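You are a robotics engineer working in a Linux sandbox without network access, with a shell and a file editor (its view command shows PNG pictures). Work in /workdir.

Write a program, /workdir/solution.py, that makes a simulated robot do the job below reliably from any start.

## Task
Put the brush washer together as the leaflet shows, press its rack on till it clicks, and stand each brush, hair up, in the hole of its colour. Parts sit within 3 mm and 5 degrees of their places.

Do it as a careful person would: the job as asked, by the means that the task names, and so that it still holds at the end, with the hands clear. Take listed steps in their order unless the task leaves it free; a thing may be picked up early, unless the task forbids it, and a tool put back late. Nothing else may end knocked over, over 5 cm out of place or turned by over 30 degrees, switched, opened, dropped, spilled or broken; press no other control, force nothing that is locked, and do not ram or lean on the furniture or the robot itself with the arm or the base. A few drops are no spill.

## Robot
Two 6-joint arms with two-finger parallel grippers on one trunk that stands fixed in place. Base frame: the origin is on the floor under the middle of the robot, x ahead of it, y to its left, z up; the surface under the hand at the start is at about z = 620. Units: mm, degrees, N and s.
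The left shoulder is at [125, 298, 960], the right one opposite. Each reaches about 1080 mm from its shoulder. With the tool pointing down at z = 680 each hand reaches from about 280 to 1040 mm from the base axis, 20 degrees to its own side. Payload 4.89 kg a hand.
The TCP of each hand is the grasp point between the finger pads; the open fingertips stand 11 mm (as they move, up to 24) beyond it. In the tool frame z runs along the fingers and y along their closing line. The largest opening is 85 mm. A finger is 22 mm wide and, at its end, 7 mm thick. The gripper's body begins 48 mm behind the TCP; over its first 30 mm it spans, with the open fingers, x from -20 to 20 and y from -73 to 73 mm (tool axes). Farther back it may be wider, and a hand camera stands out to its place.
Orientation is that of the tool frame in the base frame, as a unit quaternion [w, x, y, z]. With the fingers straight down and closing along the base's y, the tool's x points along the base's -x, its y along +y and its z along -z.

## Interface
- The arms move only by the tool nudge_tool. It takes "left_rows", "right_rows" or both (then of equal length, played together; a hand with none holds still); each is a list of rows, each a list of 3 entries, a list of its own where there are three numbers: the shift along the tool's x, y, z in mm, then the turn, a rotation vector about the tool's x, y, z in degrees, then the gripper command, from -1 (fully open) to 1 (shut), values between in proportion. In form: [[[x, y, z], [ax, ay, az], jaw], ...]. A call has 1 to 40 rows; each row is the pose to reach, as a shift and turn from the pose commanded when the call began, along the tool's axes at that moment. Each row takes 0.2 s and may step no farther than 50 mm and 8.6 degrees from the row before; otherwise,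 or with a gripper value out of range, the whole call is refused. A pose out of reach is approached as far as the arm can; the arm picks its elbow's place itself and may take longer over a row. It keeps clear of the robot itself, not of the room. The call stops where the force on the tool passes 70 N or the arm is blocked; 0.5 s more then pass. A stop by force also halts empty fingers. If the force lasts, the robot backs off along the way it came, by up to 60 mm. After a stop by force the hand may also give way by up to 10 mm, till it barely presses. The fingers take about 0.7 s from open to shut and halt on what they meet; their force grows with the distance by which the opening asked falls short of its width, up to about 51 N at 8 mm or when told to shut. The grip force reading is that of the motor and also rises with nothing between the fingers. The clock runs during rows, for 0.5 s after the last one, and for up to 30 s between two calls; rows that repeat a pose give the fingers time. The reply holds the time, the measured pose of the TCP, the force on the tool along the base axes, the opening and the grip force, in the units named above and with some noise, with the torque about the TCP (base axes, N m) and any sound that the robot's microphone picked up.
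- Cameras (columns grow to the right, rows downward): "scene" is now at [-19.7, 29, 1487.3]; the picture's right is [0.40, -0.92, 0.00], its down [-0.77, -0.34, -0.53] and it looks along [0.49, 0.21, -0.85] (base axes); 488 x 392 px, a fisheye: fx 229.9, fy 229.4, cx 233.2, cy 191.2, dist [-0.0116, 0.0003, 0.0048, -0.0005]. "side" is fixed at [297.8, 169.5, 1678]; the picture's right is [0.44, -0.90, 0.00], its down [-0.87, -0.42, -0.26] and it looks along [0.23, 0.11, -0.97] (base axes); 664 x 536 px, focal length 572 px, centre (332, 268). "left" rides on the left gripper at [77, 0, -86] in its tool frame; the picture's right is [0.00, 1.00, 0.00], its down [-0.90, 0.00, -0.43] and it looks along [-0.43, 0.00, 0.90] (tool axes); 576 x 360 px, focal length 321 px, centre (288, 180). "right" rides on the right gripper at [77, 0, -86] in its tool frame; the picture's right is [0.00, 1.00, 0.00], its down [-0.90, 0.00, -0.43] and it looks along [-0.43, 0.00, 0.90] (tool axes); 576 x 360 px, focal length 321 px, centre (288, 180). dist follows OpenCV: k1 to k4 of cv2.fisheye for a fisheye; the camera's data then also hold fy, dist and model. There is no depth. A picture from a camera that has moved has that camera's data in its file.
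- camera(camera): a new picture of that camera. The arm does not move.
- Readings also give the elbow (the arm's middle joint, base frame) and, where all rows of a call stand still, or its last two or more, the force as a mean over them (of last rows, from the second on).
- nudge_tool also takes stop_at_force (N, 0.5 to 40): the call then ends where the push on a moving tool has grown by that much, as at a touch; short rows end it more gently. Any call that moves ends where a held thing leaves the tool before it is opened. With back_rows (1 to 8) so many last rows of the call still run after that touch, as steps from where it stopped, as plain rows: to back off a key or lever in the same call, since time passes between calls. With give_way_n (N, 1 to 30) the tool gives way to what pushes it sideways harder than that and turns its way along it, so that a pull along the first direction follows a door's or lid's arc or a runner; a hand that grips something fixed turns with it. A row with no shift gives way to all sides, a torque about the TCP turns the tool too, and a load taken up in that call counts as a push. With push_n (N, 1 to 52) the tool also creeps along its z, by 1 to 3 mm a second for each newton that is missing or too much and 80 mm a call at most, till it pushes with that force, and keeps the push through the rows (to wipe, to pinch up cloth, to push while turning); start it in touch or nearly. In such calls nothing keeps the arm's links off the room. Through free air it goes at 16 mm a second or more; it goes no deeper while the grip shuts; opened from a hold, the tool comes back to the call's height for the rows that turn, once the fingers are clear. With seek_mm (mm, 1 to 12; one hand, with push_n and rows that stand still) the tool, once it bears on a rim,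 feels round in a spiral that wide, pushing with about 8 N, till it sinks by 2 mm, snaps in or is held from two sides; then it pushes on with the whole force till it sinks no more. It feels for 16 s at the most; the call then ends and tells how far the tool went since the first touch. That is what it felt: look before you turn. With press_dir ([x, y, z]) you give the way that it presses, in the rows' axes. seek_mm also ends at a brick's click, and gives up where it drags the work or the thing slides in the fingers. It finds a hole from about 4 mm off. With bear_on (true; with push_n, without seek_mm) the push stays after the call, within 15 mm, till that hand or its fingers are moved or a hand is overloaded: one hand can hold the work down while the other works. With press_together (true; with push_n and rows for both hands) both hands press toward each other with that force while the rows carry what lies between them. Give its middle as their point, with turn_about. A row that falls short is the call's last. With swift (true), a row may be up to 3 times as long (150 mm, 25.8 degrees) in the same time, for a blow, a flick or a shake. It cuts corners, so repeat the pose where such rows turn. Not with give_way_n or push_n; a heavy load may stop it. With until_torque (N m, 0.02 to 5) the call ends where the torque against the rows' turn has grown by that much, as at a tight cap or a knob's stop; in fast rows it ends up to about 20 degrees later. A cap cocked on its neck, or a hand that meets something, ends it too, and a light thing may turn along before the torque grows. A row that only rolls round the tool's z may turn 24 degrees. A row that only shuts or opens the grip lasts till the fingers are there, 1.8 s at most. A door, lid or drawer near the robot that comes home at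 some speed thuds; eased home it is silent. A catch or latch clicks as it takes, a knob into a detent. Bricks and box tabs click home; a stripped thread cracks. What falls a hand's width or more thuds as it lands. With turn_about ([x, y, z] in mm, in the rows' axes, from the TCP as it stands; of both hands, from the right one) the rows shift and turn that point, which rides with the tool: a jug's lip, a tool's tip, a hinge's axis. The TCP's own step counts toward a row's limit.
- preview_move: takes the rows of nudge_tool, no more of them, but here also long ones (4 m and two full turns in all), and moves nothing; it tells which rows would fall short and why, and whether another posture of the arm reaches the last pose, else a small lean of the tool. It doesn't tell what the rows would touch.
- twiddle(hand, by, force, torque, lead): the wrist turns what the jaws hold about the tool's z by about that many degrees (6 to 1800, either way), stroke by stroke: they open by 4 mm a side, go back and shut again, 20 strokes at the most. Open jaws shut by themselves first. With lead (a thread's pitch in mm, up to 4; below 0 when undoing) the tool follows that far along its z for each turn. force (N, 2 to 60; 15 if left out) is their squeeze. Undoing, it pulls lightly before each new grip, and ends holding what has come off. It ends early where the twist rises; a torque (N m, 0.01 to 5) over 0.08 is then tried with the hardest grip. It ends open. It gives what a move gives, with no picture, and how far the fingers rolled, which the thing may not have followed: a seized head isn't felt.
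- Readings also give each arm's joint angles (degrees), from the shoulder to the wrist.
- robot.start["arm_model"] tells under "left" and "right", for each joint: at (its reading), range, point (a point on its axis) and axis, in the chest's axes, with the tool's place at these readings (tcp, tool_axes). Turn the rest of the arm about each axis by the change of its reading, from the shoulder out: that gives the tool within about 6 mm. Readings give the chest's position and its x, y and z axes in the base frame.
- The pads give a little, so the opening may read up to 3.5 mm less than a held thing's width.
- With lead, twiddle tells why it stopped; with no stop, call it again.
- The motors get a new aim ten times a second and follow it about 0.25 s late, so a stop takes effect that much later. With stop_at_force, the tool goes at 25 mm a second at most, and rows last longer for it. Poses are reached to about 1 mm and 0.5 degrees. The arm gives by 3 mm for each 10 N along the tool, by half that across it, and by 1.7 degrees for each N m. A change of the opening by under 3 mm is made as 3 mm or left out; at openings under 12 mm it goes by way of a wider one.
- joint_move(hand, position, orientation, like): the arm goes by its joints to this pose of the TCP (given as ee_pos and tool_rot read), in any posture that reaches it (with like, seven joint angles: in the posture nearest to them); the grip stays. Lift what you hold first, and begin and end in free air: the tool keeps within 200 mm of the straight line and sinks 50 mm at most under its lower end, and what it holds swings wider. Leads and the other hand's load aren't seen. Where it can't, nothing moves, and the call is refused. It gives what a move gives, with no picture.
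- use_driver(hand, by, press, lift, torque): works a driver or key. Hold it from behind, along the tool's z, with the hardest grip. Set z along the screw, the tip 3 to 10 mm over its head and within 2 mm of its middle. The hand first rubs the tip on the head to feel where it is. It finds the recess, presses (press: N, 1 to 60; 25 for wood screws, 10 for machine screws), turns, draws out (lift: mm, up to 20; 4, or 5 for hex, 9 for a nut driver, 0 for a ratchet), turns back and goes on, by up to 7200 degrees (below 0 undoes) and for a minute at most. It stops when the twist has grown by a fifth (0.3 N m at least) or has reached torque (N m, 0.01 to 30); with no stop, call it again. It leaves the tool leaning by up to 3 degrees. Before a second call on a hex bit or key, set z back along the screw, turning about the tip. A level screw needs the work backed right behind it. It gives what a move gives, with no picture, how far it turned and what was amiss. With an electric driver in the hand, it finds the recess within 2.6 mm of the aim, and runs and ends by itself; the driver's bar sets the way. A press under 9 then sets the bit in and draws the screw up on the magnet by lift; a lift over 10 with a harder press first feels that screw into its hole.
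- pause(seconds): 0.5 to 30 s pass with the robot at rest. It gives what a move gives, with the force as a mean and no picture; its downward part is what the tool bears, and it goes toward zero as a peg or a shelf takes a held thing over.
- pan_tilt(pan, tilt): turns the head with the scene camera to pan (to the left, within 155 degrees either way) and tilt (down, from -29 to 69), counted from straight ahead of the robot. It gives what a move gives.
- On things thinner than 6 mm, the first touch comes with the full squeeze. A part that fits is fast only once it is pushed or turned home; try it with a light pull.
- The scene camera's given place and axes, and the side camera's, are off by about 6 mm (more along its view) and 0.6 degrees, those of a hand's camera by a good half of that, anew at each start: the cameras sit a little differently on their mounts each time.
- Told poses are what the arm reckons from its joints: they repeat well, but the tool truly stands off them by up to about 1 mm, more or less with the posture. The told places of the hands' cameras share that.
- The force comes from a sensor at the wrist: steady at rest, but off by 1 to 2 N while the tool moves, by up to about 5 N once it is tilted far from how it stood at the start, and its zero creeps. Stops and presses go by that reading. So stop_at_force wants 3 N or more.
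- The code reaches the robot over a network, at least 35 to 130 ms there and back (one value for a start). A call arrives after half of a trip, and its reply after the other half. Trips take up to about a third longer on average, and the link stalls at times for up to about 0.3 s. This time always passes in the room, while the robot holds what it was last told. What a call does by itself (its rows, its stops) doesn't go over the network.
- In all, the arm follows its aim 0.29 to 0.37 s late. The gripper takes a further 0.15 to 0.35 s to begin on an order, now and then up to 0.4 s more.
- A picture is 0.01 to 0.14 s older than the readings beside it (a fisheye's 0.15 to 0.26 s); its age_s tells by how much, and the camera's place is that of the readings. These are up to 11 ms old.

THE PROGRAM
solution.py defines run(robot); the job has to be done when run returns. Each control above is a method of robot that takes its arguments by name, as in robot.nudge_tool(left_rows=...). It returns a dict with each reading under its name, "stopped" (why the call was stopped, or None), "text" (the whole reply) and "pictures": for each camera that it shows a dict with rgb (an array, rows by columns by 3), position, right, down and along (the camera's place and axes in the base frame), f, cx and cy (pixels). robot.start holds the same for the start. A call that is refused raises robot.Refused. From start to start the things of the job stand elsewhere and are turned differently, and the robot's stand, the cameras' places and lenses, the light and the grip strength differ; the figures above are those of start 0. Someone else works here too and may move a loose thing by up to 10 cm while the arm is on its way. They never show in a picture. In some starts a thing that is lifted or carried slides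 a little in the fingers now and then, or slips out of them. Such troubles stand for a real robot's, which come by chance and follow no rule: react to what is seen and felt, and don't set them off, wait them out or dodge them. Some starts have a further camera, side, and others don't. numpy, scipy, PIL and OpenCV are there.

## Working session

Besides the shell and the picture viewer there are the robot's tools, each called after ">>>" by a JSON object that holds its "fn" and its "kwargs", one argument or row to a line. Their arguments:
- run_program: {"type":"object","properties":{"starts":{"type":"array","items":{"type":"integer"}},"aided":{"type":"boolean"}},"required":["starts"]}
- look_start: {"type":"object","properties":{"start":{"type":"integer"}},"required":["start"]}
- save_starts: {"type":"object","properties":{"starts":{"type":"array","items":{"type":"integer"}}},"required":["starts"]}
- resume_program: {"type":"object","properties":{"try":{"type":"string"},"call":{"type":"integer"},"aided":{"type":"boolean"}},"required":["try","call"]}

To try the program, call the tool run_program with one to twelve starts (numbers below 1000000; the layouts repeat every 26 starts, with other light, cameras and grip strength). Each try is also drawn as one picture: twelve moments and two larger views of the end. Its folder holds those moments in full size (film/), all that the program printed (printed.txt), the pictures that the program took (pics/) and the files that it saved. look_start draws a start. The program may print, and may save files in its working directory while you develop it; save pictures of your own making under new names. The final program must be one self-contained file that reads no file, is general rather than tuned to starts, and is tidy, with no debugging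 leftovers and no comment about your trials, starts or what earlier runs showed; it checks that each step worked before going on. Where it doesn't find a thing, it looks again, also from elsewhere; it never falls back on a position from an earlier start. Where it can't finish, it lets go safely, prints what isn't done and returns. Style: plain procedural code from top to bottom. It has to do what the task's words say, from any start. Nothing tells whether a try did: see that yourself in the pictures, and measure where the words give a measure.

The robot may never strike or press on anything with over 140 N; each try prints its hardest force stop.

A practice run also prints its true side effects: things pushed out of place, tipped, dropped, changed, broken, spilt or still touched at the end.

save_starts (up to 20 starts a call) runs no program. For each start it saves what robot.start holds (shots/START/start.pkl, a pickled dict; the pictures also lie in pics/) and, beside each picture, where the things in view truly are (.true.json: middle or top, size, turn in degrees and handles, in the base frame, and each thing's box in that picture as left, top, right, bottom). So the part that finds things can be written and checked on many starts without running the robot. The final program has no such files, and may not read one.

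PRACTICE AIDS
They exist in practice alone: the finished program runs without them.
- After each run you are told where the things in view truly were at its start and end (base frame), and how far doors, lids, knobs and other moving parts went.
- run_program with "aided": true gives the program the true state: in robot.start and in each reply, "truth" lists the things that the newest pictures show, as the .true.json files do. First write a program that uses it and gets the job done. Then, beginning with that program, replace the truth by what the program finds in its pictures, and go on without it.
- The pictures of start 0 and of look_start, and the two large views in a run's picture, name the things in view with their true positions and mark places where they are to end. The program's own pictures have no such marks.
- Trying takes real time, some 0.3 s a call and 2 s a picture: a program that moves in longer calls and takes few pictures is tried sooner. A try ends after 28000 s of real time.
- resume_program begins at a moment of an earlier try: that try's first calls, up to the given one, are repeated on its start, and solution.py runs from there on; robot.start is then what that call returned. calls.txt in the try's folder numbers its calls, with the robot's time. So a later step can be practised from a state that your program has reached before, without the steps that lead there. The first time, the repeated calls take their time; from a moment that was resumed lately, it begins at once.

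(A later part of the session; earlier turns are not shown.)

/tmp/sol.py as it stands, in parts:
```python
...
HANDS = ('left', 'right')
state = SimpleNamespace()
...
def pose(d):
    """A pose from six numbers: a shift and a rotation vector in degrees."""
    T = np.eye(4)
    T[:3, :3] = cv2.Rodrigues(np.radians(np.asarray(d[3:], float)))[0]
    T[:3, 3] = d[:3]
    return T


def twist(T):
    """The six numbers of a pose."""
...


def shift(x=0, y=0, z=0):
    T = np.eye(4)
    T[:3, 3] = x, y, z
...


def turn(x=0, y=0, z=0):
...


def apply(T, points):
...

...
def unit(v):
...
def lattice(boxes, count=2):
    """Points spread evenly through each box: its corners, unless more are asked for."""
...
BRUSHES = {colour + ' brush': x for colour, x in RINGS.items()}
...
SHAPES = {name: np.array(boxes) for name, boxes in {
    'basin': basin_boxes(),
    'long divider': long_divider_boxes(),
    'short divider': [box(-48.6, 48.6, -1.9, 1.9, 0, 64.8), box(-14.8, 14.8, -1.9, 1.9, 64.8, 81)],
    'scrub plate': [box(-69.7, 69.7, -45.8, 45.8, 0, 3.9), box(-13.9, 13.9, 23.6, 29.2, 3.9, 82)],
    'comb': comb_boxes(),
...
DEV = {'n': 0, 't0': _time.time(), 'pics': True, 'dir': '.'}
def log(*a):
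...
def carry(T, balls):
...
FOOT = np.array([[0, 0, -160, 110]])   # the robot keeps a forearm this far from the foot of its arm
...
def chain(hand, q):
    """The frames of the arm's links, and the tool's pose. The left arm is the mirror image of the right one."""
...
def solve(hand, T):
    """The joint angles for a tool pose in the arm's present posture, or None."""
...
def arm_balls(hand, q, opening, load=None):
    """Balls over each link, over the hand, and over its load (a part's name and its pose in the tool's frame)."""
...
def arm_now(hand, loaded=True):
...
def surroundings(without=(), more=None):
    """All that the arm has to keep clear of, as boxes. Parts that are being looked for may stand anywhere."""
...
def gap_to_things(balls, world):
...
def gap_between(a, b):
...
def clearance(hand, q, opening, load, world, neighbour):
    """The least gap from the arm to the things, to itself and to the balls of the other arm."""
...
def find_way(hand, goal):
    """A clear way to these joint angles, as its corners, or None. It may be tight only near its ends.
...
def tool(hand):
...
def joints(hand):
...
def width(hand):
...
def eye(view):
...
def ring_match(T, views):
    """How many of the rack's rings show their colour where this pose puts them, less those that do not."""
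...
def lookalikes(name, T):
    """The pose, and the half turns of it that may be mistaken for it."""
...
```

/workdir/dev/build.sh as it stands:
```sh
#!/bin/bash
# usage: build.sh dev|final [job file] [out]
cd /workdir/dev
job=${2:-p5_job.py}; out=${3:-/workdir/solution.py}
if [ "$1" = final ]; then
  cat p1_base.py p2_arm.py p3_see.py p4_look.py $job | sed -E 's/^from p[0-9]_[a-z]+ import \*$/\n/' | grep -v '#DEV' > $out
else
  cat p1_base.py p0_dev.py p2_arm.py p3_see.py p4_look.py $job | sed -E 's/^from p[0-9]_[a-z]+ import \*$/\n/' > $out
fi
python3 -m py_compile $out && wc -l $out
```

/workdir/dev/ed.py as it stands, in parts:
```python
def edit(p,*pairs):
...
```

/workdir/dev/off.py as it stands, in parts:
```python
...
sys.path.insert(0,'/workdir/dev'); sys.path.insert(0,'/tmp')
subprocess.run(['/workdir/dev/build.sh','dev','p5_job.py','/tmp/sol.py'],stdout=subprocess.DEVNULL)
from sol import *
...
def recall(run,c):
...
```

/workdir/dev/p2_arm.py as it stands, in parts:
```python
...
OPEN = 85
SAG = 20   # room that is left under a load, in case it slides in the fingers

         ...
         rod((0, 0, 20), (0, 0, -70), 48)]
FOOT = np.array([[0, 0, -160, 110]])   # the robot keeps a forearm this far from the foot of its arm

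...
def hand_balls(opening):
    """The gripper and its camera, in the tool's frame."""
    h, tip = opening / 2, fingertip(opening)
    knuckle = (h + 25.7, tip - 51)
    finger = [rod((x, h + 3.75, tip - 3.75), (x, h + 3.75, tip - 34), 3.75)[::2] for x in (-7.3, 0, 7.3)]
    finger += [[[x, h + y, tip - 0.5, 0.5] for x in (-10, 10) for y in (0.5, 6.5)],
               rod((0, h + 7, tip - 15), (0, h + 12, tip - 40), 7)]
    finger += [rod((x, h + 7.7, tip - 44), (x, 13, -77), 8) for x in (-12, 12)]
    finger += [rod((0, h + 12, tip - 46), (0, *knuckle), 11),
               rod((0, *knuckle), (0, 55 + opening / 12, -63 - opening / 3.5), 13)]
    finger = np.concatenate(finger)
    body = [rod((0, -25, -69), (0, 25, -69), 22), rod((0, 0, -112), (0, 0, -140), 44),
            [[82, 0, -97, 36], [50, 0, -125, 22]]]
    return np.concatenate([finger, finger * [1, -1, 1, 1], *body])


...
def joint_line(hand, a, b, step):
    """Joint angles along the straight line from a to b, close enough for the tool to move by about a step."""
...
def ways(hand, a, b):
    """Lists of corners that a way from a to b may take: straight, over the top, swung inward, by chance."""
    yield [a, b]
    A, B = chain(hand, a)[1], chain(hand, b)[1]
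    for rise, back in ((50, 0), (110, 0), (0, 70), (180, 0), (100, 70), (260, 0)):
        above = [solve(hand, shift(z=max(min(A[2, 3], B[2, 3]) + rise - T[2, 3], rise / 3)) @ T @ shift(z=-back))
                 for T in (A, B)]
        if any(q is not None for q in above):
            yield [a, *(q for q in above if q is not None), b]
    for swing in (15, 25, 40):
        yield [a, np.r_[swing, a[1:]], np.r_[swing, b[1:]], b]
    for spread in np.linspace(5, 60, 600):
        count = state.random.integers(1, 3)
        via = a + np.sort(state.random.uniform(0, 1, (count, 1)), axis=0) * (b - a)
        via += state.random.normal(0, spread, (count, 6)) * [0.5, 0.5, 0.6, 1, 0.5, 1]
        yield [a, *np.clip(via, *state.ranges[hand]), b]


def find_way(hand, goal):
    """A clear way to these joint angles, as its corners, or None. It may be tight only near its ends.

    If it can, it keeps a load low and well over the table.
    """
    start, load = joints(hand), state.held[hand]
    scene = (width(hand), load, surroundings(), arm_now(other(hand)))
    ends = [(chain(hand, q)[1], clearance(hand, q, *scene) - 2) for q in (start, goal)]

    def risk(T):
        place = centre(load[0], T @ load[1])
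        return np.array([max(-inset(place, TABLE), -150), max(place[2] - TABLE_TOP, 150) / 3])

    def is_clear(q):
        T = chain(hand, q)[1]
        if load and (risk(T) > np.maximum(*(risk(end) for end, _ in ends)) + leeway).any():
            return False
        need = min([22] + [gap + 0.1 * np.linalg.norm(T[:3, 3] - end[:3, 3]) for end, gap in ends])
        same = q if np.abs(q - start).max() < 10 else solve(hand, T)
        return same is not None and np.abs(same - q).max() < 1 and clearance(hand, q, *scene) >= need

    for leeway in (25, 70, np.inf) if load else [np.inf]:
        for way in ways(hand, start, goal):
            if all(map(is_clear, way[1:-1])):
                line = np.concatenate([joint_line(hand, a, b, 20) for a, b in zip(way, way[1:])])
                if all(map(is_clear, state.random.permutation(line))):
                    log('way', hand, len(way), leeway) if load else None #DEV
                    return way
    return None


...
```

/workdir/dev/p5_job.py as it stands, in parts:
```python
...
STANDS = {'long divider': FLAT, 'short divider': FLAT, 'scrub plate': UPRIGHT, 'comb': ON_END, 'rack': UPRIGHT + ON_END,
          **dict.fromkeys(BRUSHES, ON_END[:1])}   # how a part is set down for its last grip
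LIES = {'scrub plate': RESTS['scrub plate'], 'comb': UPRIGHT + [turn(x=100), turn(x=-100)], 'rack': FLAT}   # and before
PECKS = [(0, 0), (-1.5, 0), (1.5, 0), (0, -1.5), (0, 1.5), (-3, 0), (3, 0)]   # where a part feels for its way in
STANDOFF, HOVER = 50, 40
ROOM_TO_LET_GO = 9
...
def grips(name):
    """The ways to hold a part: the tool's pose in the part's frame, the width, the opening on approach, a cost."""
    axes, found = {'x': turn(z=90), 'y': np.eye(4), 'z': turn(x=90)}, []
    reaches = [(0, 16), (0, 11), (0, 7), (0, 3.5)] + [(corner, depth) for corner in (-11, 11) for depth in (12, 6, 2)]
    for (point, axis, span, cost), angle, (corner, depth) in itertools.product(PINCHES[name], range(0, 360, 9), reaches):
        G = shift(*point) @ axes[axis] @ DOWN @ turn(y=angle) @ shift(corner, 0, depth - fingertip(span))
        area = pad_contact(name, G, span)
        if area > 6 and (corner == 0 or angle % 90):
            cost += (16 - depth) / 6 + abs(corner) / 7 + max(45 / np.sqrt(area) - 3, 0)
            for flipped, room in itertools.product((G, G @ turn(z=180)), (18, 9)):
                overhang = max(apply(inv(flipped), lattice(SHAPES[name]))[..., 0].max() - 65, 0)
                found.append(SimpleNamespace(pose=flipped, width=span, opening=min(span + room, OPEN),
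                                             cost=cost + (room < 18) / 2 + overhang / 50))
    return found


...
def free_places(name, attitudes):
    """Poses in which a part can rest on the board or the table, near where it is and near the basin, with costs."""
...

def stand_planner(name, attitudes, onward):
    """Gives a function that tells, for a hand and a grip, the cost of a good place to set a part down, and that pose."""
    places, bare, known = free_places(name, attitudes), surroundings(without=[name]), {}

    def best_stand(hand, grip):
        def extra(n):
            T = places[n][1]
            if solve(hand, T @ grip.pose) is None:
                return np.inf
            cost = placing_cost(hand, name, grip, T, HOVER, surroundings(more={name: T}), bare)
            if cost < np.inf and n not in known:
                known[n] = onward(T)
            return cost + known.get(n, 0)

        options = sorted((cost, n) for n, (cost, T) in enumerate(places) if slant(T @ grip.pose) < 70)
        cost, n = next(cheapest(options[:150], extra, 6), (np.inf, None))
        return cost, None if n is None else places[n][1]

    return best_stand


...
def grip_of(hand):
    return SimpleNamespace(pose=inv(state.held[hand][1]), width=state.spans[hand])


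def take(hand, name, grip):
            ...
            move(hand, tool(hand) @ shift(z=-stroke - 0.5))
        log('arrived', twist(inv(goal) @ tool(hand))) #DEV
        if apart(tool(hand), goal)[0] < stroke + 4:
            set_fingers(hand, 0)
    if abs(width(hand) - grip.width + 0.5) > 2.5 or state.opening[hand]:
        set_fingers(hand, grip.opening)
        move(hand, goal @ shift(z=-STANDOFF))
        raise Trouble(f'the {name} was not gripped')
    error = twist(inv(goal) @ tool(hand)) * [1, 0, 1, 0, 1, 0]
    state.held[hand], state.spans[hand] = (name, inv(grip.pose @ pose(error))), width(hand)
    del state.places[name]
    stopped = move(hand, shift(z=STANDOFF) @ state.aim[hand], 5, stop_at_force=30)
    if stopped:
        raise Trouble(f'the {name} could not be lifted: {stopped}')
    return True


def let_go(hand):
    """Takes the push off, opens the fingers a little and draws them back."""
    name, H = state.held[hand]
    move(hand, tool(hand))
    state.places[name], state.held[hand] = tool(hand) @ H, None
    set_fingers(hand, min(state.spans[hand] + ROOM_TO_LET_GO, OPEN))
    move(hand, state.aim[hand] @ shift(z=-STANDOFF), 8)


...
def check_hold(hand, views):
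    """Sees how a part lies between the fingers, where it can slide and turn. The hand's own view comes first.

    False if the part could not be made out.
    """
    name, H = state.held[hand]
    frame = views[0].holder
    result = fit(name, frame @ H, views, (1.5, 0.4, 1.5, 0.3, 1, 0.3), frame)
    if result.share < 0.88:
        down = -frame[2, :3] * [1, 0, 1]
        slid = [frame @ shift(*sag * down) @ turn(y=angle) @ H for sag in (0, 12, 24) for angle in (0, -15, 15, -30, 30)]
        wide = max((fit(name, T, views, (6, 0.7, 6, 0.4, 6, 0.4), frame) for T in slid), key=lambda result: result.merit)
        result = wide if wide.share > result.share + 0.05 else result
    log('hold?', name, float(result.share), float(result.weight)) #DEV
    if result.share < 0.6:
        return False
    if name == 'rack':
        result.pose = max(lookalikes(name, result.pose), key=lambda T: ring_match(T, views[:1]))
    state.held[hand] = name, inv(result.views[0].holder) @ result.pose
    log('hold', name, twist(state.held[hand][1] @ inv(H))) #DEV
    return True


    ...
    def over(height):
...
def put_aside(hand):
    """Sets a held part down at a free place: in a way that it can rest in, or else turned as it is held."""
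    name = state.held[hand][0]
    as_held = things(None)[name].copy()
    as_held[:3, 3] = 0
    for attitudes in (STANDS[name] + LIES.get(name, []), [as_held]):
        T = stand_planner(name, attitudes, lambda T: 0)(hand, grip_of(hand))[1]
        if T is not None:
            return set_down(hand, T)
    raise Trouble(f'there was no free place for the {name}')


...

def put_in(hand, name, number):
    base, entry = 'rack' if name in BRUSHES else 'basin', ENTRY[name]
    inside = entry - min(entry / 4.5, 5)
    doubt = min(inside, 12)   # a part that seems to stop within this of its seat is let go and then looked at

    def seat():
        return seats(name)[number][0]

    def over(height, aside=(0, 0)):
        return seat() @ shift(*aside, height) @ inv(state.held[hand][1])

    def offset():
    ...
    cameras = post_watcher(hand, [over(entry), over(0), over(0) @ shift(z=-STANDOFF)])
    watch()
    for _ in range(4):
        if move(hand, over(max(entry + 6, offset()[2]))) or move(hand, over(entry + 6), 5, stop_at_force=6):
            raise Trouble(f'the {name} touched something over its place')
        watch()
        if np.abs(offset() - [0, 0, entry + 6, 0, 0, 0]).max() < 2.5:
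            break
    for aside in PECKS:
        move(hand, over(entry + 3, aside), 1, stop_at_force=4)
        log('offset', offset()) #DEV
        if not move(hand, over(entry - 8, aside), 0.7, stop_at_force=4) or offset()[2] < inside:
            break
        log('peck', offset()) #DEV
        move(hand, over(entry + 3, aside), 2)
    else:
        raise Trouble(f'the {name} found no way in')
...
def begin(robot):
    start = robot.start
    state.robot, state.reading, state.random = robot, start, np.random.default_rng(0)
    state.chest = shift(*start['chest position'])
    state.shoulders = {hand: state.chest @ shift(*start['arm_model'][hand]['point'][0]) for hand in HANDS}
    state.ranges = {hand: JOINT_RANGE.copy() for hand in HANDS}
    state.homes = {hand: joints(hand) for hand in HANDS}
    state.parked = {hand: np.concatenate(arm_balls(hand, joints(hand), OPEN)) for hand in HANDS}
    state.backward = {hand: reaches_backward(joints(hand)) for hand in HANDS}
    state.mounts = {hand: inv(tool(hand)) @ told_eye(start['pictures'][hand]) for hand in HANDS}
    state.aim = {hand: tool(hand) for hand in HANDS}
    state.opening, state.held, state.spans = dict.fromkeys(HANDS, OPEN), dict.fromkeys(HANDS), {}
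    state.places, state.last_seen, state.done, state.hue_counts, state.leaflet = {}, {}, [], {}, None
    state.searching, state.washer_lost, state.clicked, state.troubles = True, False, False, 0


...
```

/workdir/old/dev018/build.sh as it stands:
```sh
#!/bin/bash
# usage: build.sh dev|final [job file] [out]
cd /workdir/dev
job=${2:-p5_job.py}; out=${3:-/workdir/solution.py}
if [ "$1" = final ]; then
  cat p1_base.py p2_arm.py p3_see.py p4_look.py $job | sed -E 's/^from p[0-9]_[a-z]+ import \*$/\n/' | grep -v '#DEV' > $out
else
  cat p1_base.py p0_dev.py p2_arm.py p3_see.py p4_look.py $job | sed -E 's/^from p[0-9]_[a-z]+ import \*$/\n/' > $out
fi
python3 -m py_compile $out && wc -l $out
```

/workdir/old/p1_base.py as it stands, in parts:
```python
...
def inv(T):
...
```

```bash
cd /workdir/dev; cat > a_.py <<'E'
from off import *
v=recall('025_start148',149)
hand='left'; q=joints(hand); print(q, state.backward, state.ranges[hand])
scene=(width(hand),None,surroundings(),arm_now('right'))
print('clear',clearance(hand,q,*scene), solve(hand,tool(hand)))
goal=np.array([-31.87,35.05,113.64,148.95,89.76,71.83])
print('goal',clearance(hand,goal,*scene))
for s in np.linspace(0,1,21):
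    x=q+(goal-q)*s; T=chain(hand,x)[1]
    base,upper,fore,*outer=arm_balls(hand,x,width(hand))
    tip=np.concatenate(outer); moving=np.concatenate([upper[2:],fore,tip])
    print(x,np.array([gap_to_things(moving,scene[2]),gap_between(moving,scene[3]),gap_between(fore, carry(state.shoulders[hand], FOOT)), gap_between(tip, np.r_[base, upper[:-2]]) - 16,gap_between(np.concatenate(outer[2:]), fore) + 20]),solve(hand,T))
t=time.time(); print(find_way(hand,goal),time.time()-t)
E
timeout 200 python3 a_.py; grep -n "c17[0-5] " ../runs/025_start148/log.txt | cut -c1-220; grep -n "c24[5-8] " ../runs/022_start136/log.txt | cut -c1-220;  grep -n "c20[5-9] " ../runs/023_start149/log.txt | cut -c1-220
```

```text
[-38.1  12.2 127.  150.3  85.6 -22.6] {'left': np.False_, 'right': np.False_} [[-165  -90   12  -60   25 -170]
 [ 165  107  158  266  155  170]]
clear 34.045805138052515 [-38.11  12.16 126.98 150.18  85.66 -22.56]
goal 8.527112085569797
[-38.1  12.2 127.  150.3  85.6 -22.6] [ 34.05 495.37 266.34 175.33  86.89] [-38.1  12.2 127.  150.3  85.6 -22.6]
[-37.79  13.34 126.33 150.23  85.81 -17.88] [ 28.71 501.3  268.4  178.18  89.03] [-37.79  13.34 126.33 150.23  85.81 -17.88]
[-37.48  14.48 125.66 150.17  86.02 -13.16] [ 23.59 504.38 270.44 181.03  88.81] [-37.48  14.48 125.66 150.17  86.02 -13.16]
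[-37.17  15.63 125.   150.1   86.22  -8.44] [ 18.77 506.31 272.44 183.88  88.6 ] [-37.17  15.63 125.   150.1   86.22  -8.44]
[-36.85  16.77 124.33 150.03  86.43  -3.71] [ 14.33 508.21 274.42 186.72  88.39] [-36.85  16.77 124.33 150.03  86.43  -3.71]
[-36.54  17.91 123.66 149.96  86.64   1.01] [ 10.38 510.09 276.36 189.57  88.18] [-36.54  17.91 123.66 149.96  86.64   1.01]
[-36.23  19.05 122.99 149.9   86.85   5.73] [  7.08 511.95 278.28 192.41  87.96] [-36.23  19.05 122.99 149.9   86.85   5.73]
[-35.92  20.2  122.32 149.83  87.06  10.45] [  4.58 513.78 280.16 195.08  87.75] [-35.92  20.2  122.32 149.83  87.06  10.45]
[-35.61  21.34 121.66 149.76  87.26  15.17] [  3.08 515.58 282.02 197.28  87.53] [-35.61  21.34 121.66 149.76  87.26  15.17]
[-35.3   22.48 120.99 149.69  87.47  19.89] [  2.68 517.35 283.85 199.48  87.32] [-35.3   22.48 120.99 149.69  87.47  19.89]
[-34.98  23.62 120.32 149.62  87.68  24.62] [ -0.09 519.1  285.65 201.68  87.11] [-34.99  23.63 120.32 149.63  87.68  24.62]
[-34.67  24.77 119.65 149.56  87.89  29.34] [ -4.59 520.82 287.42 203.89  86.89] [-34.67  24.77 119.65 149.56  87.89  29.34]
[-34.36  25.91 118.98 149.49  88.1   34.06] [ -8.69 522.51 289.16 206.09  86.68] [-34.36  25.91 118.98 149.49  88.1   34.06]
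[-34.05  27.05 118.32 149.42  88.3   38.78] [-11.7  524.   290.88 208.3   86.46] [-34.05  27.05 118.32 149.42  88.3   38.78]
[-33.74  28.2  117.65 149.35  88.51  43.5 ] [-13.07 525.45 292.57 210.5   86.24] [-33.74  28.19 117.65 149.35  88.51  43.5 ]
[-33.43  29.34 116.98 149.29  88.72  48.22] [-12.44 526.87 294.23 212.71  86.03] [-33.43  29.34 116.98 149.29  88.72  48.22]
[-33.12  30.48 116.31 149.22  88.93  52.94] [ -9.97 528.26 295.86 214.91  85.81] [-33.12  30.48 116.31 149.22  88.93  52.94]
[-32.8   31.62 115.64 149.15  89.14  57.67] [ -6.18 529.61 297.47 217.12  85.59] [-32.8   31.62 115.64 149.15  89.14  57.67]
[-32.49  32.77 114.98 149.08  89.34  62.39] [ -1.54 530.92 299.06 219.32  85.38] [-32.49  32.77 114.98 149.09  89.34  62.39]
[-32.18  33.91 114.31 149.02  89.55  67.11] [  3.43 532.2  300.62 221.52  85.16] [-32.18  33.91 114.31 149.02  89.55  67.11]
[-31.87  35.05 113.64 148.95  89.76  71.83] [  8.53 533.44 302.15 223.73  84.94] [-31.87  35.05 113.64 148.95  89.76  71.83]
None 1.0288441181182861
349: 497.5 c170 nudge left 10 {'stop_at_force': 6} off 0.40 0.20 [ 1.2  0.9 -0.4] 46.30 [ -32.   41.  113.  155.   90. -108.] 
350: 499.4 c171 nudge left 6 {'stop_at_force': 4} off 0.20 0.40 [0.8 1.  0. ] 46.30 [ -32.   42.  113.  154.   90. -108.] 
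351: 499.4 c171 arrived [-0.06  0.15  0.03  0.34  0.02  0.08]
352: 501.4 c172 nudge left 3 {} off 0.20 0.20 [0.6 0.7 0.3] 28.00 [ -32.   42.  113.  154.   90. -108.] 
353: 504.1 c173 nudge left 10 {'stop_at_force': 30} off 0.70 0.10 [ 0.8  0.8 -1.3] 28.00 [ -32.   35.  113.  148.   90. -108.] 
354: 504.1 c173 goal scrub plate 0 0.72 0
355: 504.1 c173 no way left [  0.67  27.84 112.53 140.48  90.06  90.9 ]
356: 504.1 c173 TROUBLE the scrub plate could not be brought over its place
357: 509.7 c174 nudge left 3 {'stop_at_force': 25} off 1.00 0.00 [ 0.9  0.7 -1.2] 28.00 [ -32.   34.  113.  147.   90. -108.] 
358: 509.7 c174 goal scrub plate 0 0.72 0
359: 509.7 c174 way left 4 70
360: 518.0 c175 nudge left 40 {} off 64.00 41.30 [ 1.4  1.3 -0.8] 0.00 [-12.  37.  96. 144.  99. -60.] stopped in row 30 (left hand): the held thing left the tool; the commanded pose is now the measured one
361: 518.0 c175 TROUBLE the scrub plate slipped out of the fingers
527: 672.0 c245 nudge right 3 {} off 0.30 0.20 [0.4 0.7 0.6] 33.90 [  24.   61.   88.  158.  144. -100.] 
528: 674.7 c246 nudge right 10 {'stop_at_force': 30} off 0.60 0.20 [ 0.7  0.7 -0.6] 33.90 [  24.   56.   90.  154.  144. -100.] 
529: 674.7 c247 snap right cpu 83.41
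530: 674.7 c247   fit 175 rack 1 share 0.88 w 58 x [ 0.07  0.3   0.    0.2  -0.13 -0.14] at [ 751.51 -254.29  752.74  -90.69   52.18   90.61]
531: 674.7 c247   fit 176 rack 1 share 0.88 w 58 x [ 0.07  0.31 -0.    0.24 -0.14 -0.17] at [ 751.54 -254.27  752.74  -90.72   52.15   90.64]
532: 674.7 c247   fit 177 rack 1 share 0.36 w 61 x [-0.   -0.69 -8.79 -0.29  3.28  0.03] at [ 747.92 -247.11  745.08  -79.44   46.29   97.43]
533: 674.7 c247   fit 178 rack 1 share 0.48 w 14 x [-5.61  0.3   0.77  0.03 -1.83  0.12] at [ 748.74 -250.21  762.22 -102.5    59.28   80.93]
534: 674.7 c247   fit 179 rack 1 share 0.14 w 46 x [ 8.03  0.51 -2.   -0.06 -2.33 -0.39] at [ 748.41 -249.69  726.25  -59.44   34.57  108.03]
535: 674.7 c247   fit 180 rack 1 share 0.19 w 8 x [-0.6  -0.04  1.34 -0.04  4.29  0.06] at [ 745.62 -244.24  786.86 -120.21   69.73   63.26]
536: 674.7 c247   fit 181 rack 1 share 0.47 w 60 x [-3.4  -0.32  4.25  0.48  1.15  0.33] at [ 752.91 -255.32  736.86  -91.95   52.4    89.35]
537: 674.7 c247   fit 182 rack 1 share 0.35 w 60 x [  9.5   -0.75 -16.53  -0.02   2.87   0.04] at [ 748.12 -246.8   744.88  -79.23   45.79   97.73]
538: 674.7 c247   fit 183 rack 1 share 0.55 w 14 x [ 9.9   0.11  4.35  0.15  5.96 -0.04] at [ 754.23 -259.06  768.88 -109.39   63.12   74.95]
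539: 674.7 c247   fit 184 rack 1 share 0.19 w 73 x [-4.28  0.23 -2.73 -0.06  9.43 -0.19] at [ 748.4  -249.14  716.72  -71.05   41.22  102.43]
540: 674.7 c247   fit 185 rack 1 share 0.43 w 10 x [ 0.77  0.15 -1.73 -0.02 -7.42  0.17] at [ 747.11 -247.24  766.73 -110.55   64.08   73.41]
541: 674.7 c247   fit 186 rack 1 share 0.48 w 60 x [ 5.49 -0.44 -2.14  0.12  1.35  0.7 ] at [ 752.82 -255.77  736.04  -91.81   52.76   88.8 ]
542: 674.7 c247   fit 187 rack 1 share 0.32 w 72 x [-4.87  1.27  7.65  0.08 -6.64  0.13] at [ 749.14 -252.08  697.03  -70.11   40.31  102.71]
543: 674.7 c247   fit 188 rack 1 share 0.32 w 22 x [ 1.83 -0.62 -2.17  0.09 -3.7  -0.38] at [ 750.37 -250.38  744.02 -101.07   58.37   82.81]
544: 674.7 c247   fit 189 rack 1 share 0.18 w 67 x [ 3.38  0.81  4.65 -0.28 -0.17 -0.56] at [ 749.7  -253.28  696.68  -61.45   36.12  107.16]
545: 674.7 c247   fit 190 rack 1 share 0.28 w 16 x [-0.95 -0.16  8.08 -0.04  0.38 -0.03] at [ 749.78 -250.91  755.06 -117.12   67.9    66.89]
546: 674.7 c247 hold? rack 0.88 58.07
547: 674.7 c247 hold rack [ 0.07  0.3   0.    0.2  -0.13 -0.14]
548: 674.7 c247 goal rack 0 2.38 0
549: 674.7 c247 no way right [ 31.3   68.56  42.51  90.62 120.05 126.86]
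550: 674.7 c247 TROUBLE the rack could not be brought over its place
551: 680.8 c248 nudge right 9 {'stop_at_force': 25} off 0.70 0.00 [ 1.3 -0.1  0.1] 33.90 [  24.   52.   91.  151.  144. -100.] 
410: 639.1 c205 nudge left 10 {'stop_at_force': 6} off 0.30 0.10 [ 0.9  0.  -1.9] 48.40 [  5.  50. 153. 170. 125. 159.] 
411: 641.1 c206 nudge left 6 {'stop_at_force': 4} off 0.10 0.10 [ 0.8 -0.7 -1.7] 48.40 [  5.  52. 153. 172. 125. 158.] 
412: 641.1 c206 arrived [-0.09  0.1   0.02 -0.02 -0.03  0.11]
413: 643.0 c207 nudge left 3 {} off 0.10 0.10 [ 0.9 -0.7 -1.4] 29.90 [  5.  52. 153. 172. 125. 158.] 
414: 645.8 c208 nudge left 10 {'stop_at_force': 30} off 0.30 0.10 [ 0.9 -0.5 -2.8] 29.90 [  5.  37. 156. 159. 125. 158.] 
415: 645.8 c208 goal comb 1 9.03 [-50.   185.    82.9  -69.28 -69.28 -69.28]
416: 645.8 c208 no way left [-62.29  21.07 128.95 106.35 101.99 -12.28]
417: 645.8 c208 TROUBLE the comb could not be brought to a free place
418: 657.9 c209 nudge left 11 {'stop_at_force': 25} off 0.30 0.20 [ 0.5 -0.9 -3.9] 29.90 [  5.  20. 157. 144. 125. 158.] 
419: 657.9 c209 goal comb 1 9.07 [-50.   185.    82.9  -69.28 -69.28 -69.28]
```

```bash
cd /workdir/dev; cat > e1.py <<'E'
from ed import edit
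edit('p2_arm.py',
('''    """Lists of corners that a way from a to b may take: straight, over the top, swung inward, by chance."""''',
 '''    """Lists of corners that a way from a to b may take: straight, over the top, swung inward."""'''),
('''    for swing in (15, 25, 40):
        yield [a, np.r_[swing, a[1:]], np.r_[swing, b[1:]], b]
    for spread in np.linspace(5, 60, 600):
        count = state.random.integers(1, 3)
        via = a + np.sort(state.random.uniform(0, 1, (count, 1)), axis=0) * (b - a)
        via += state.random.normal(0, spread, (count, 6)) * [0.5, 0.5, 0.6, 1, 0.5, 1]
        yield [a, *np.clip(via, *state.ranges[hand]), b]
''','''    for swing in (15, 25, 40):
        yield [a, np.r_[swing, a[1:]], np.r_[swing, b[1:]], b]


def grown_way(hand, a, b, is_open):
    """Grows a tree of open steps from either end until the two meet. Gives the corners of that way, or None."""
    def nearest(tree, q):
        return tree[np.argmin(np.linalg.norm((np.array([branch[-1] for branch in tree]) - q) / SWAY, axis=1))]

    trees = [[a]], [[b]]
    for n, spread in enumerate(np.linspace(5, 60, 1200)):
        aim = a + state.random.uniform(0, 1) * (b - a) + state.random.normal(0, spread, 6) * SWAY
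        branch = nearest(trees[n % 2], aim)
        q = np.clip(branch[-1] + unit((aim - branch[-1]) / SWAY) * SWAY * state.random.uniform(4, 30), *state.ranges[hand])
        if is_open([branch[-1], q]):
            trees[n % 2].append(branch + [q])
            first, second = (nearest(tree, q) for tree in trees)
            if is_open([first[-1], second[-1]]):
                corners, way = first + second[::-1], [a]
                while way[-1] is not b:
                    way.append(next(q for q in corners[::-1] if is_open([way[-1], q])))
                return way
    return None
'''),
('''    for leeway in (25, 70, np.inf) if load else [np.inf]:
        for way in ways(hand, start, goal):
            if all(map(is_clear, way[1:-1])):
                line = np.concatenate([joint_line(hand, a, b, 20) for a, b in zip(way, way[1:])])
                if all(map(is_clear, state.random.permutation(line))):
                    log('way', hand, len(way), leeway) if load else None #DEV
                    return way
    return None
''','''    def is_open(way):
        return all(map(is_clear, way[1:])) and all(map(is_clear, state.random.permutation(
            np.concatenate([joint_line(hand, a, b, 20) for a, b in zip(way, way[1:])]))))

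    for leeway in (25, 70, np.inf) if load else [np.inf]:
        way = next(filter(is_open, ways(hand, start, goal)), None) or grown_way(hand, start, goal, is_open)
        if way:
            log('way', hand, len(way), leeway) if load else None #DEV
            return way
    return None
'''),
('''SAG = 20 ''','''SWAY = np.array([0.5, 0.5, 0.6, 1, 0.6, 1.5])   # how freely each joint is turned in the search for a way
SAG = 20 '''))
E
python3 e1.py; cat ed.py; grep -n "corners, way" -A4 p2_arm.py
```

```text
def edit(p,*pairs):
    p='/workdir/dev/'+p; s=open(p).read()
    for a,b in pairs:
        if isinstance(a,tuple):
            i=s.index(a[0]); j=s.index(a[1],i+1) if a[1] else len(s); s=s[:i]+b+s[j:]; continue
        assert s.count(a)==1,(p,a,s.count(a))
        s=s.replace(a,b)
    open(p,'w').write(s)
210:                corners, way = first + second[::-1], [a]
211-                while way[-1] is not b:
212-                    way.append(next(q for q in corners[::-1] if is_open([way[-1], q])))
213-                return way
214-    return None
```

```bash
cd /workdir/dev; cat > e1.py <<'E'
from ed import edit
edit('p2_arm.py',
('''                corners, way = first + second[::-1], [a]
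                while way[-1] is not b:
                    way.append(next(q for q in corners[::-1] if is_open([way[-1], q])))
                return way
''','''                return straightened(first + second[::-1])
'''),
('''    trees = [[a]], [[b]]
''','''    def straightened(way):
        k = next((k for k in range(len(way) - 1, 1, -1) if is_open([way[0], way[k]])), 1)
        return way[:1] + straightened(way[k:]) if way[1:] else way

    trees = [[a]], [[b]]
'''))
E
python3 e1.py; cat > a_.py <<'E'
from off import *
def test(run,c,hand,goal):
    recall(run,c)
    for k in range(4):
        t=time.time(); w=find_way(hand,np.array(goal)); print(run,c,round(time.time()-t,1),None if w is None else np.array(w).round().tolist())
test('025_start148',149,'left',[-31.87,35.05,113.64,148.95,89.76,71.83])
test('025_start148',149,'left',[-33.54,34.13,121.44,164.3,86.71,160.42])
test('022_start136',247,'right',[31.3,68.56,42.51,90.62,120.05,126.86])
E
timeout 500 python3 a_.py; grep way /tmp/off/log.txt
```

```text
025_start148 149 1.1 [[-38.0, 12.0, 127.0, 150.0, 86.0, -23.0], [-21.0, 27.0, 119.0, 143.0, 91.0, 6.0], [-18.0, 35.0, 113.0, 135.0, 101.0, -9.0], [-31.0, 39.0, 114.0, 153.0, 91.0, 65.0], [-32.0, 35.0, 114.0, 149.0, 90.0, 72.0]]
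025_start148 149 1.1 [[-38.0, 12.0, 127.0, 150.0, 86.0, -23.0], [-16.0, 28.0, 115.0, 154.0, 90.0, 74.0], [-20.0, 36.0, 123.0, 160.0, 91.0, 105.0], [-25.0, 39.0, 113.0, 161.0, 90.0, 77.0], [-32.0, 35.0, 114.0, 149.0, 90.0, 72.0]]
025_start148 149 0.5 [[-38.0, 12.0, 127.0, 150.0, 86.0, -23.0], [-24.0, 21.0, 125.0, 156.0, 93.0, 22.0], [-18.0, 35.0, 112.0, 136.0, 98.0, 30.0], [-30.0, 40.0, 115.0, 152.0, 88.0, 58.0], [-32.0, 35.0, 114.0, 149.0, 90.0, 72.0]]
025_start148 149 1.7 [[-38.0, 12.0, 127.0, 150.0, 86.0, -23.0], [-12.0, 26.0, 104.0, 168.0, 104.0, 80.0], [-19.0, 43.0, 102.0, 160.0, 98.0, 22.0], [-31.0, 36.0, 109.0, 144.0, 90.0, 46.0], [-32.0, 35.0, 114.0, 149.0, 90.0, 72.0]]
025_start148 149 1.6 [[-38.0, 12.0, 127.0, 150.0, 86.0, -23.0], [-7.0, 32.0, 113.0, 165.0, 73.0, 98.0], [-26.0, 36.0, 115.0, 155.0, 96.0, 84.0], [-34.0, 34.0, 121.0, 164.0, 87.0, 160.0]]
025_start148 149 1.0 [[-38.0, 12.0, 127.0, 150.0, 86.0, -23.0], [-17.0, 26.0, 128.0, 166.0, 91.0, 136.0], [-26.0, 40.0, 121.0, 182.0, 105.0, 170.0], [-34.0, 34.0, 121.0, 164.0, 87.0, 160.0]]
025_start148 149 1.4 [[-38.0, 12.0, 127.0, 150.0, 86.0, -23.0], [-9.0, 29.0, 124.0, 159.0, 93.0, 75.0], [-29.0, 38.0, 115.0, 151.0, 90.0, 82.0], [-29.0, 38.0, 115.0, 163.0, 83.0, 107.0], [-34.0, 34.0, 121.0, 164.0, 87.0, 160.0]]
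025_start148 149 1.0 [[-38.0, 12.0, 127.0, 150.0, 86.0, -23.0], [-18.0, 29.0, 125.0, 160.0, 88.0, 116.0], [-18.0, 33.0, 122.0, 157.0, 90.0, 122.0], [-22.0, 38.0, 117.0, 165.0, 88.0, 133.0], [-33.0, 39.0, 119.0, 177.0, 89.0, 170.0], [-34.0, 34.0, 121.0, 164.0, 87.0, 160.0]]
022_start136 247 4.2 [[24.0, 56.0, 90.0, 154.0, 144.0, -100.0], [31.0, 52.0, 76.0, 144.0, 120.0, -123.0], [26.0, 53.0, 73.0, 125.0, 125.0, 6.0], [30.0, 65.0, 46.0, 105.0, 133.0, 80.0], [31.0, 69.0, 43.0, 91.0, 120.0, 127.0]]
022_start136 247 5.3 [[24.0, 56.0, 90.0, 154.0, 144.0, -100.0], [11.0, 57.0, 70.0, 153.0, 127.0, -78.0], [8.0, 52.0, 74.0, 154.0, 122.0, -69.0], [10.0, 53.0, 77.0, 153.0, 119.0, -56.0], [13.0, 52.0, 79.0, 145.0, 116.0, -29.0], [28.0, 64.0, 49.0, 104.0, 121.0, 91.0], [31.0, 69.0, 43.0, 91.0, 120.0, 127.0]]
022_start136 247 3.3 [[24.0, 56.0, 90.0, 154.0, 144.0, -100.0], [26.0, 55.0, 74.0, 134.0, 127.0, -77.0], [26.0, 54.0, 73.0, 134.0, 124.0, -71.0], [30.0, 55.0, 68.0, 151.0, 117.0, -19.0], [29.0, 66.0, 46.0, 105.0, 124.0, 92.0], [31.0, 69.0, 43.0, 91.0, 120.0, 127.0]]
022_start136 247 2.9 [[24.0, 56.0, 90.0, 154.0, 144.0, -100.0], [25.0, 53.0, 77.0, 161.0, 117.0, -71.0], [29.0, 64.0, 51.0, 112.0, 125.0, 77.0], [31.0, 69.0, 43.0, 91.0, 120.0, 127.0]]
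 674.7 c0 way right 5 25
 674.7 c0 way right 7 25
 674.7 c0 way right 6 25
 674.7 c0 way right 4 25
```

```bash
cd /workdir/dev; cat > e1.py <<'E'
from ed import edit
edit('p5_job.py',
('''PECKS = [(0, 0), (-1.5, 0), (1.5, 0), (0, -1.5), (0, 1.5), (-3, 0), (3, 0)]   # where a part feels for its way in
''','''IN_THE_PADS = np.array([1, 0, 1, 0, 1, 0])   # the ways in which a part can slide and turn between the fingers
'''),
('''                overhang = max(apply(inv(flipped), lattice(SHAPES[name]))[..., 0].max() - 65, 0)
                found.append(SimpleNamespace(pose=flipped, width=span, opening=min(span + room, OPEN),
                                             cost=cost + (room < 18) / 2 + overhang / 50))
''','''                overhang = max(apply(inv(flipped), lattice(SHAPES[name]))[..., 0].max() - 65, 0)
                end_on = max(70 - np.hypot(*apply(flipped, CAMERA[:3])[:2]), 0) * (name in BRUSHES)
                found.append(SimpleNamespace(pose=flipped, width=span, opening=min(span + room, OPEN),
                                             cost=cost + (room < 18) / 2 + overhang / 50 + end_on / 12))
'''),
('''def stand_planner(name, attitudes, onward):
    """Gives a function that tells, for a hand and a grip, the cost of a good place to set a part down, and that pose."""
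    places, bare, known = free_places(name, attitudes), surroundings(without=[name]), {}
''','''def stand_planner(name, attitudes, onward, drop=0):
    """Gives a function that tells, for a hand and a grip, the cost of a good place to set a part down, and that pose."""
    places = [(cost, shift(z=drop) @ T) for cost, T in free_places(name, attitudes)]
    bare, known = surroundings(without=[name]), {}
'''),
('''    return SimpleNamespace(pose=inv(state.held[hand][1]), width=state.spans[hand])
''','''    """The grip on a held part: the one that was taken, with what the part has slid and turned between the pads since."""
    taken = state.taken[hand]
    return SimpleNamespace(pose=taken @ pose(twist(inv(state.held[hand][1] @ taken)) * IN_THE_PADS), width=state.spans[hand])
'''),
('''    error = twist(inv(goal) @ tool(hand)) * [1, 0, 1, 0, 1, 0]
    state.held[hand], state.spans[hand] = (name, inv(grip.pose @ pose(error))), width(hand)
''','''    state.taken[hand] = grip.pose @ pose(twist(inv(goal) @ tool(hand)) * IN_THE_PADS)
    state.held[hand], state.spans[hand] = (name, inv(state.taken[hand])), width(hand)
'''),
('''    name, H = state.held[hand]
    frame = views[0].holder
''','''    name, H, frame = state.held[hand][0], inv(grip_of(hand).pose), views[0].holder
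'''),
('''        result = wide if wide.share > result.share + 0.05 else result
''','''        result = wide if wide.merit > 1.2 * max(result.merit, 0) + 0.5 else result
'''),
('''        result.pose = max(lookalikes(name, result.pose), key=lambda T: ring_match(T, views[:1]))
''','''        turned = max(lookalikes(name, result.pose), key=lambda T: ring_match(T, views[:1]))
        state.taken[hand], result.pose = inv(turned) @ result.pose @ state.taken[hand], turned
'''),
('''    """Sets a held part down at a free place: in a way that it can rest in, or else turned as it is held."""
''','''    """Sets a held part down at a free place: as it can rest, or else as it is held, if need be from a little above."""
'''),
('''    for attitudes in (STANDS[name] + LIES.get(name, []), [as_held]):
        T = stand_planner(name, attitudes, lambda T: 0)(hand, grip_of(hand))[1]
''','''    for attitudes, drop in itertools.product((STANDS[name] + LIES.get(name, []), [as_held]), (0, 10, 25)):
        T = stand_planner(name, attitudes, lambda T: 0, drop)(hand, grip_of(hand))[1]
'''),
('''def put_in(hand, name, number):
''','''def pecks(name):
    """Where a part feels for its way in: at its place, then along a spiral round it, turned a little to and fro."""
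    x, y = (1.2, 1.2) if name in BRUSHES else (0.75, 0.45)
    return [shift(x * k ** 0.5 * np.cos(2.4 * k), y * k ** 0.5 * np.sin(2.4 * k)) @ turn(z=(0, 0.5, -0.5)[k % 3])
            for k in range(12)]


def put_in(hand, name, number):
'''),
('''    def over(height, aside=(0, 0)):
        return seat() @ shift(*aside, height) @ inv(state.held[hand][1])
''','''    def over(height, aside=np.eye(4)):
        return seat() @ shift(z=height) @ aside @ inv(state.held[hand][1])
'''),
('for aside in PECKS:','for aside in pecks(name):'),
('''    state.opening, state.held, state.spans = dict.fromkeys(HANDS, OPEN), dict.fromkeys(HANDS), {}
''','''    state.opening, state.held, state.taken, state.spans = dict.fromkeys(HANDS, OPEN), dict.fromkeys(HANDS), {}, {}
'''))
edit('p2_arm.py',
('''            [[82, 0, -97, 36], [50, 0, -125, 22]]]''','''            [CAMERA, [50, 0, -125, 22]]]'''),
('''FOOT = np''','''CAMERA = np.array([82, 0, -97, 36])   # in the tool's frame
FOOT = np'''))
E
python3 e1.py; cat t_plan.py; grep -n "rake\|grip_of" p5_job.py | head -40
```

```text
import sys; sys.path.insert(0,'/workdir/dev')
from off import *
def true_places(s):
    t=truth(s); P={'basin':true_board(s)}; B=P['basin']
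    P['long divider']=B@shift(82,240,3)@turn(z=-90); P['short divider']=B@shift(-5,240,3)@turn(z=90)
    for n,y in (('yellow',-209),('red',-271),('green',-331)): P[n+' brush']=B@shift(-130,y,20)@turn(y=90)
    for n in ('scrub plate','comb','rack'):
        k=t.get(TRUE.get(n,n))
        if not k: continue
        if n=='rack': R=turn(z=k['yaw'])@turn(x=90)
        elif k['tilt']>45: R=turn(z=k['yaw']+90)@turn(x=100)
        else: R=turn(z=k['yaw']+90)
        P[n]=shift(*k['centre'])@R@shift(*-middle(n))
        if n=='rack': P[n]=shift(z=max(0,k['foot_top_z'][1]-(k['centre'][2]+17)))@P[n]
    return P
def put(h,q):
    state.reading[h+'_joint angles']=np.insert(q,2,0); T=chain(h,q)[1]
    x,y,z,w=Rotation.from_matrix(T[:3,:3]).as_quat(); state.reading[h+'_tool_rot']=[w,x,y,z]; state.reading[h+'_ee_pos']=T[:3,3]; state.aim[h]=T
def setup(s):
    d=boot(s); state.board=true_board(s); state.reading=dict(d)
    state.places={'basin':state.board}
    for h in HANDS[::-1]: choose_home(h); put(h,state.homes[h])
    state.leaflet=scan_for_leaflet([view_of(h,d['pictures'][h]) for h in ('left','right','scene')])[0]
    state.places=true_places(s); state.searching=False
    for h in HANDS: put(h,state.homes[h])
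def pidx(h): return next((k for k,q in enumerate(PARKING) if np.abs(q-state.homes[h]).max()<1e-6),'-')
if __name__=='__main__':
  for s in map(int,sys.argv[1:]):
    t0=time.time(); setup(s); o=['homes %s%s lim%d %.0fs'%(pidx('left'),pidx('right'),state.ranges['left'][1,1],time.time()-t0)]
    for name in STEPS:
        t0=time.time()
        if name in state.places:
            T=state.places[name]; r=None
            for lvl,(stage,pat) in enumerate(zip(planners(name),(40,8,2))):
                r=next(pick_options(name,T,*stage,pat),None)
                if r: break
            if r:
                h,g=r[1]; c,S=stage[1](h,g); S=S if lvl else seats(name)[S][0]
                o.append('%s %s%s %.1f(%d/%d w%d)'%(name[:3],h[0],'+'*lvl,r[0],slant(T@g.pose),slant(S@g.pose),g.width))
            else: o.append(name+' NONE')
            if time.time()-t0>4: o[-1]+=' %.0fs'%(time.time()-t0)
        state.places[name]=seats(name)[0][0]
    print(s,' | '.join(o),flush=True)
210:def grip_of(hand):
280:    name, H, frame = state.held[hand][0], inv(grip_of(hand).pose), views[0].holder
322:        T = stand_planner(name, attitudes, lambda T: 0, drop)(hand, grip_of(hand))[1]
377:    def best_push(hand, grip, rake=None):
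378:        rod = part_balls(rake) if rake else carry(grip.pose, hand_balls(0)[hand_balls(0)[:, 2] > 0])
408:    P, run_up = start @ (grip_of(hand) if state.held[hand] else SHUT_FINGERS).pose, RUN_UP * unit(step)
420:def rake_in(name, rake, best_push):
423:        return best_push(hand, grip, rake) if grip.pose[2, 3] > HANDLE[-1, 0] else [np.inf]
425:    inspect(rake)
426:    T = state.places[rake]
427:    hand = fetch(rake, itertools.islice(pick_options(rake, T, ON_END[:1], onward, 6), 4))
433:        _, *plan = best_push(hand, grip_of(hand), rake)
447:    goals, rakes = better_places(name), [brush for brush in BRUSHES if brush not in state.done + [name]]
451:    if goals and rakes and cost > goals[0][0] + 8 and rake_in(name, rakes[-1], best_push):
583:        cost, goal = planner(hand, grip_of(hand))
```

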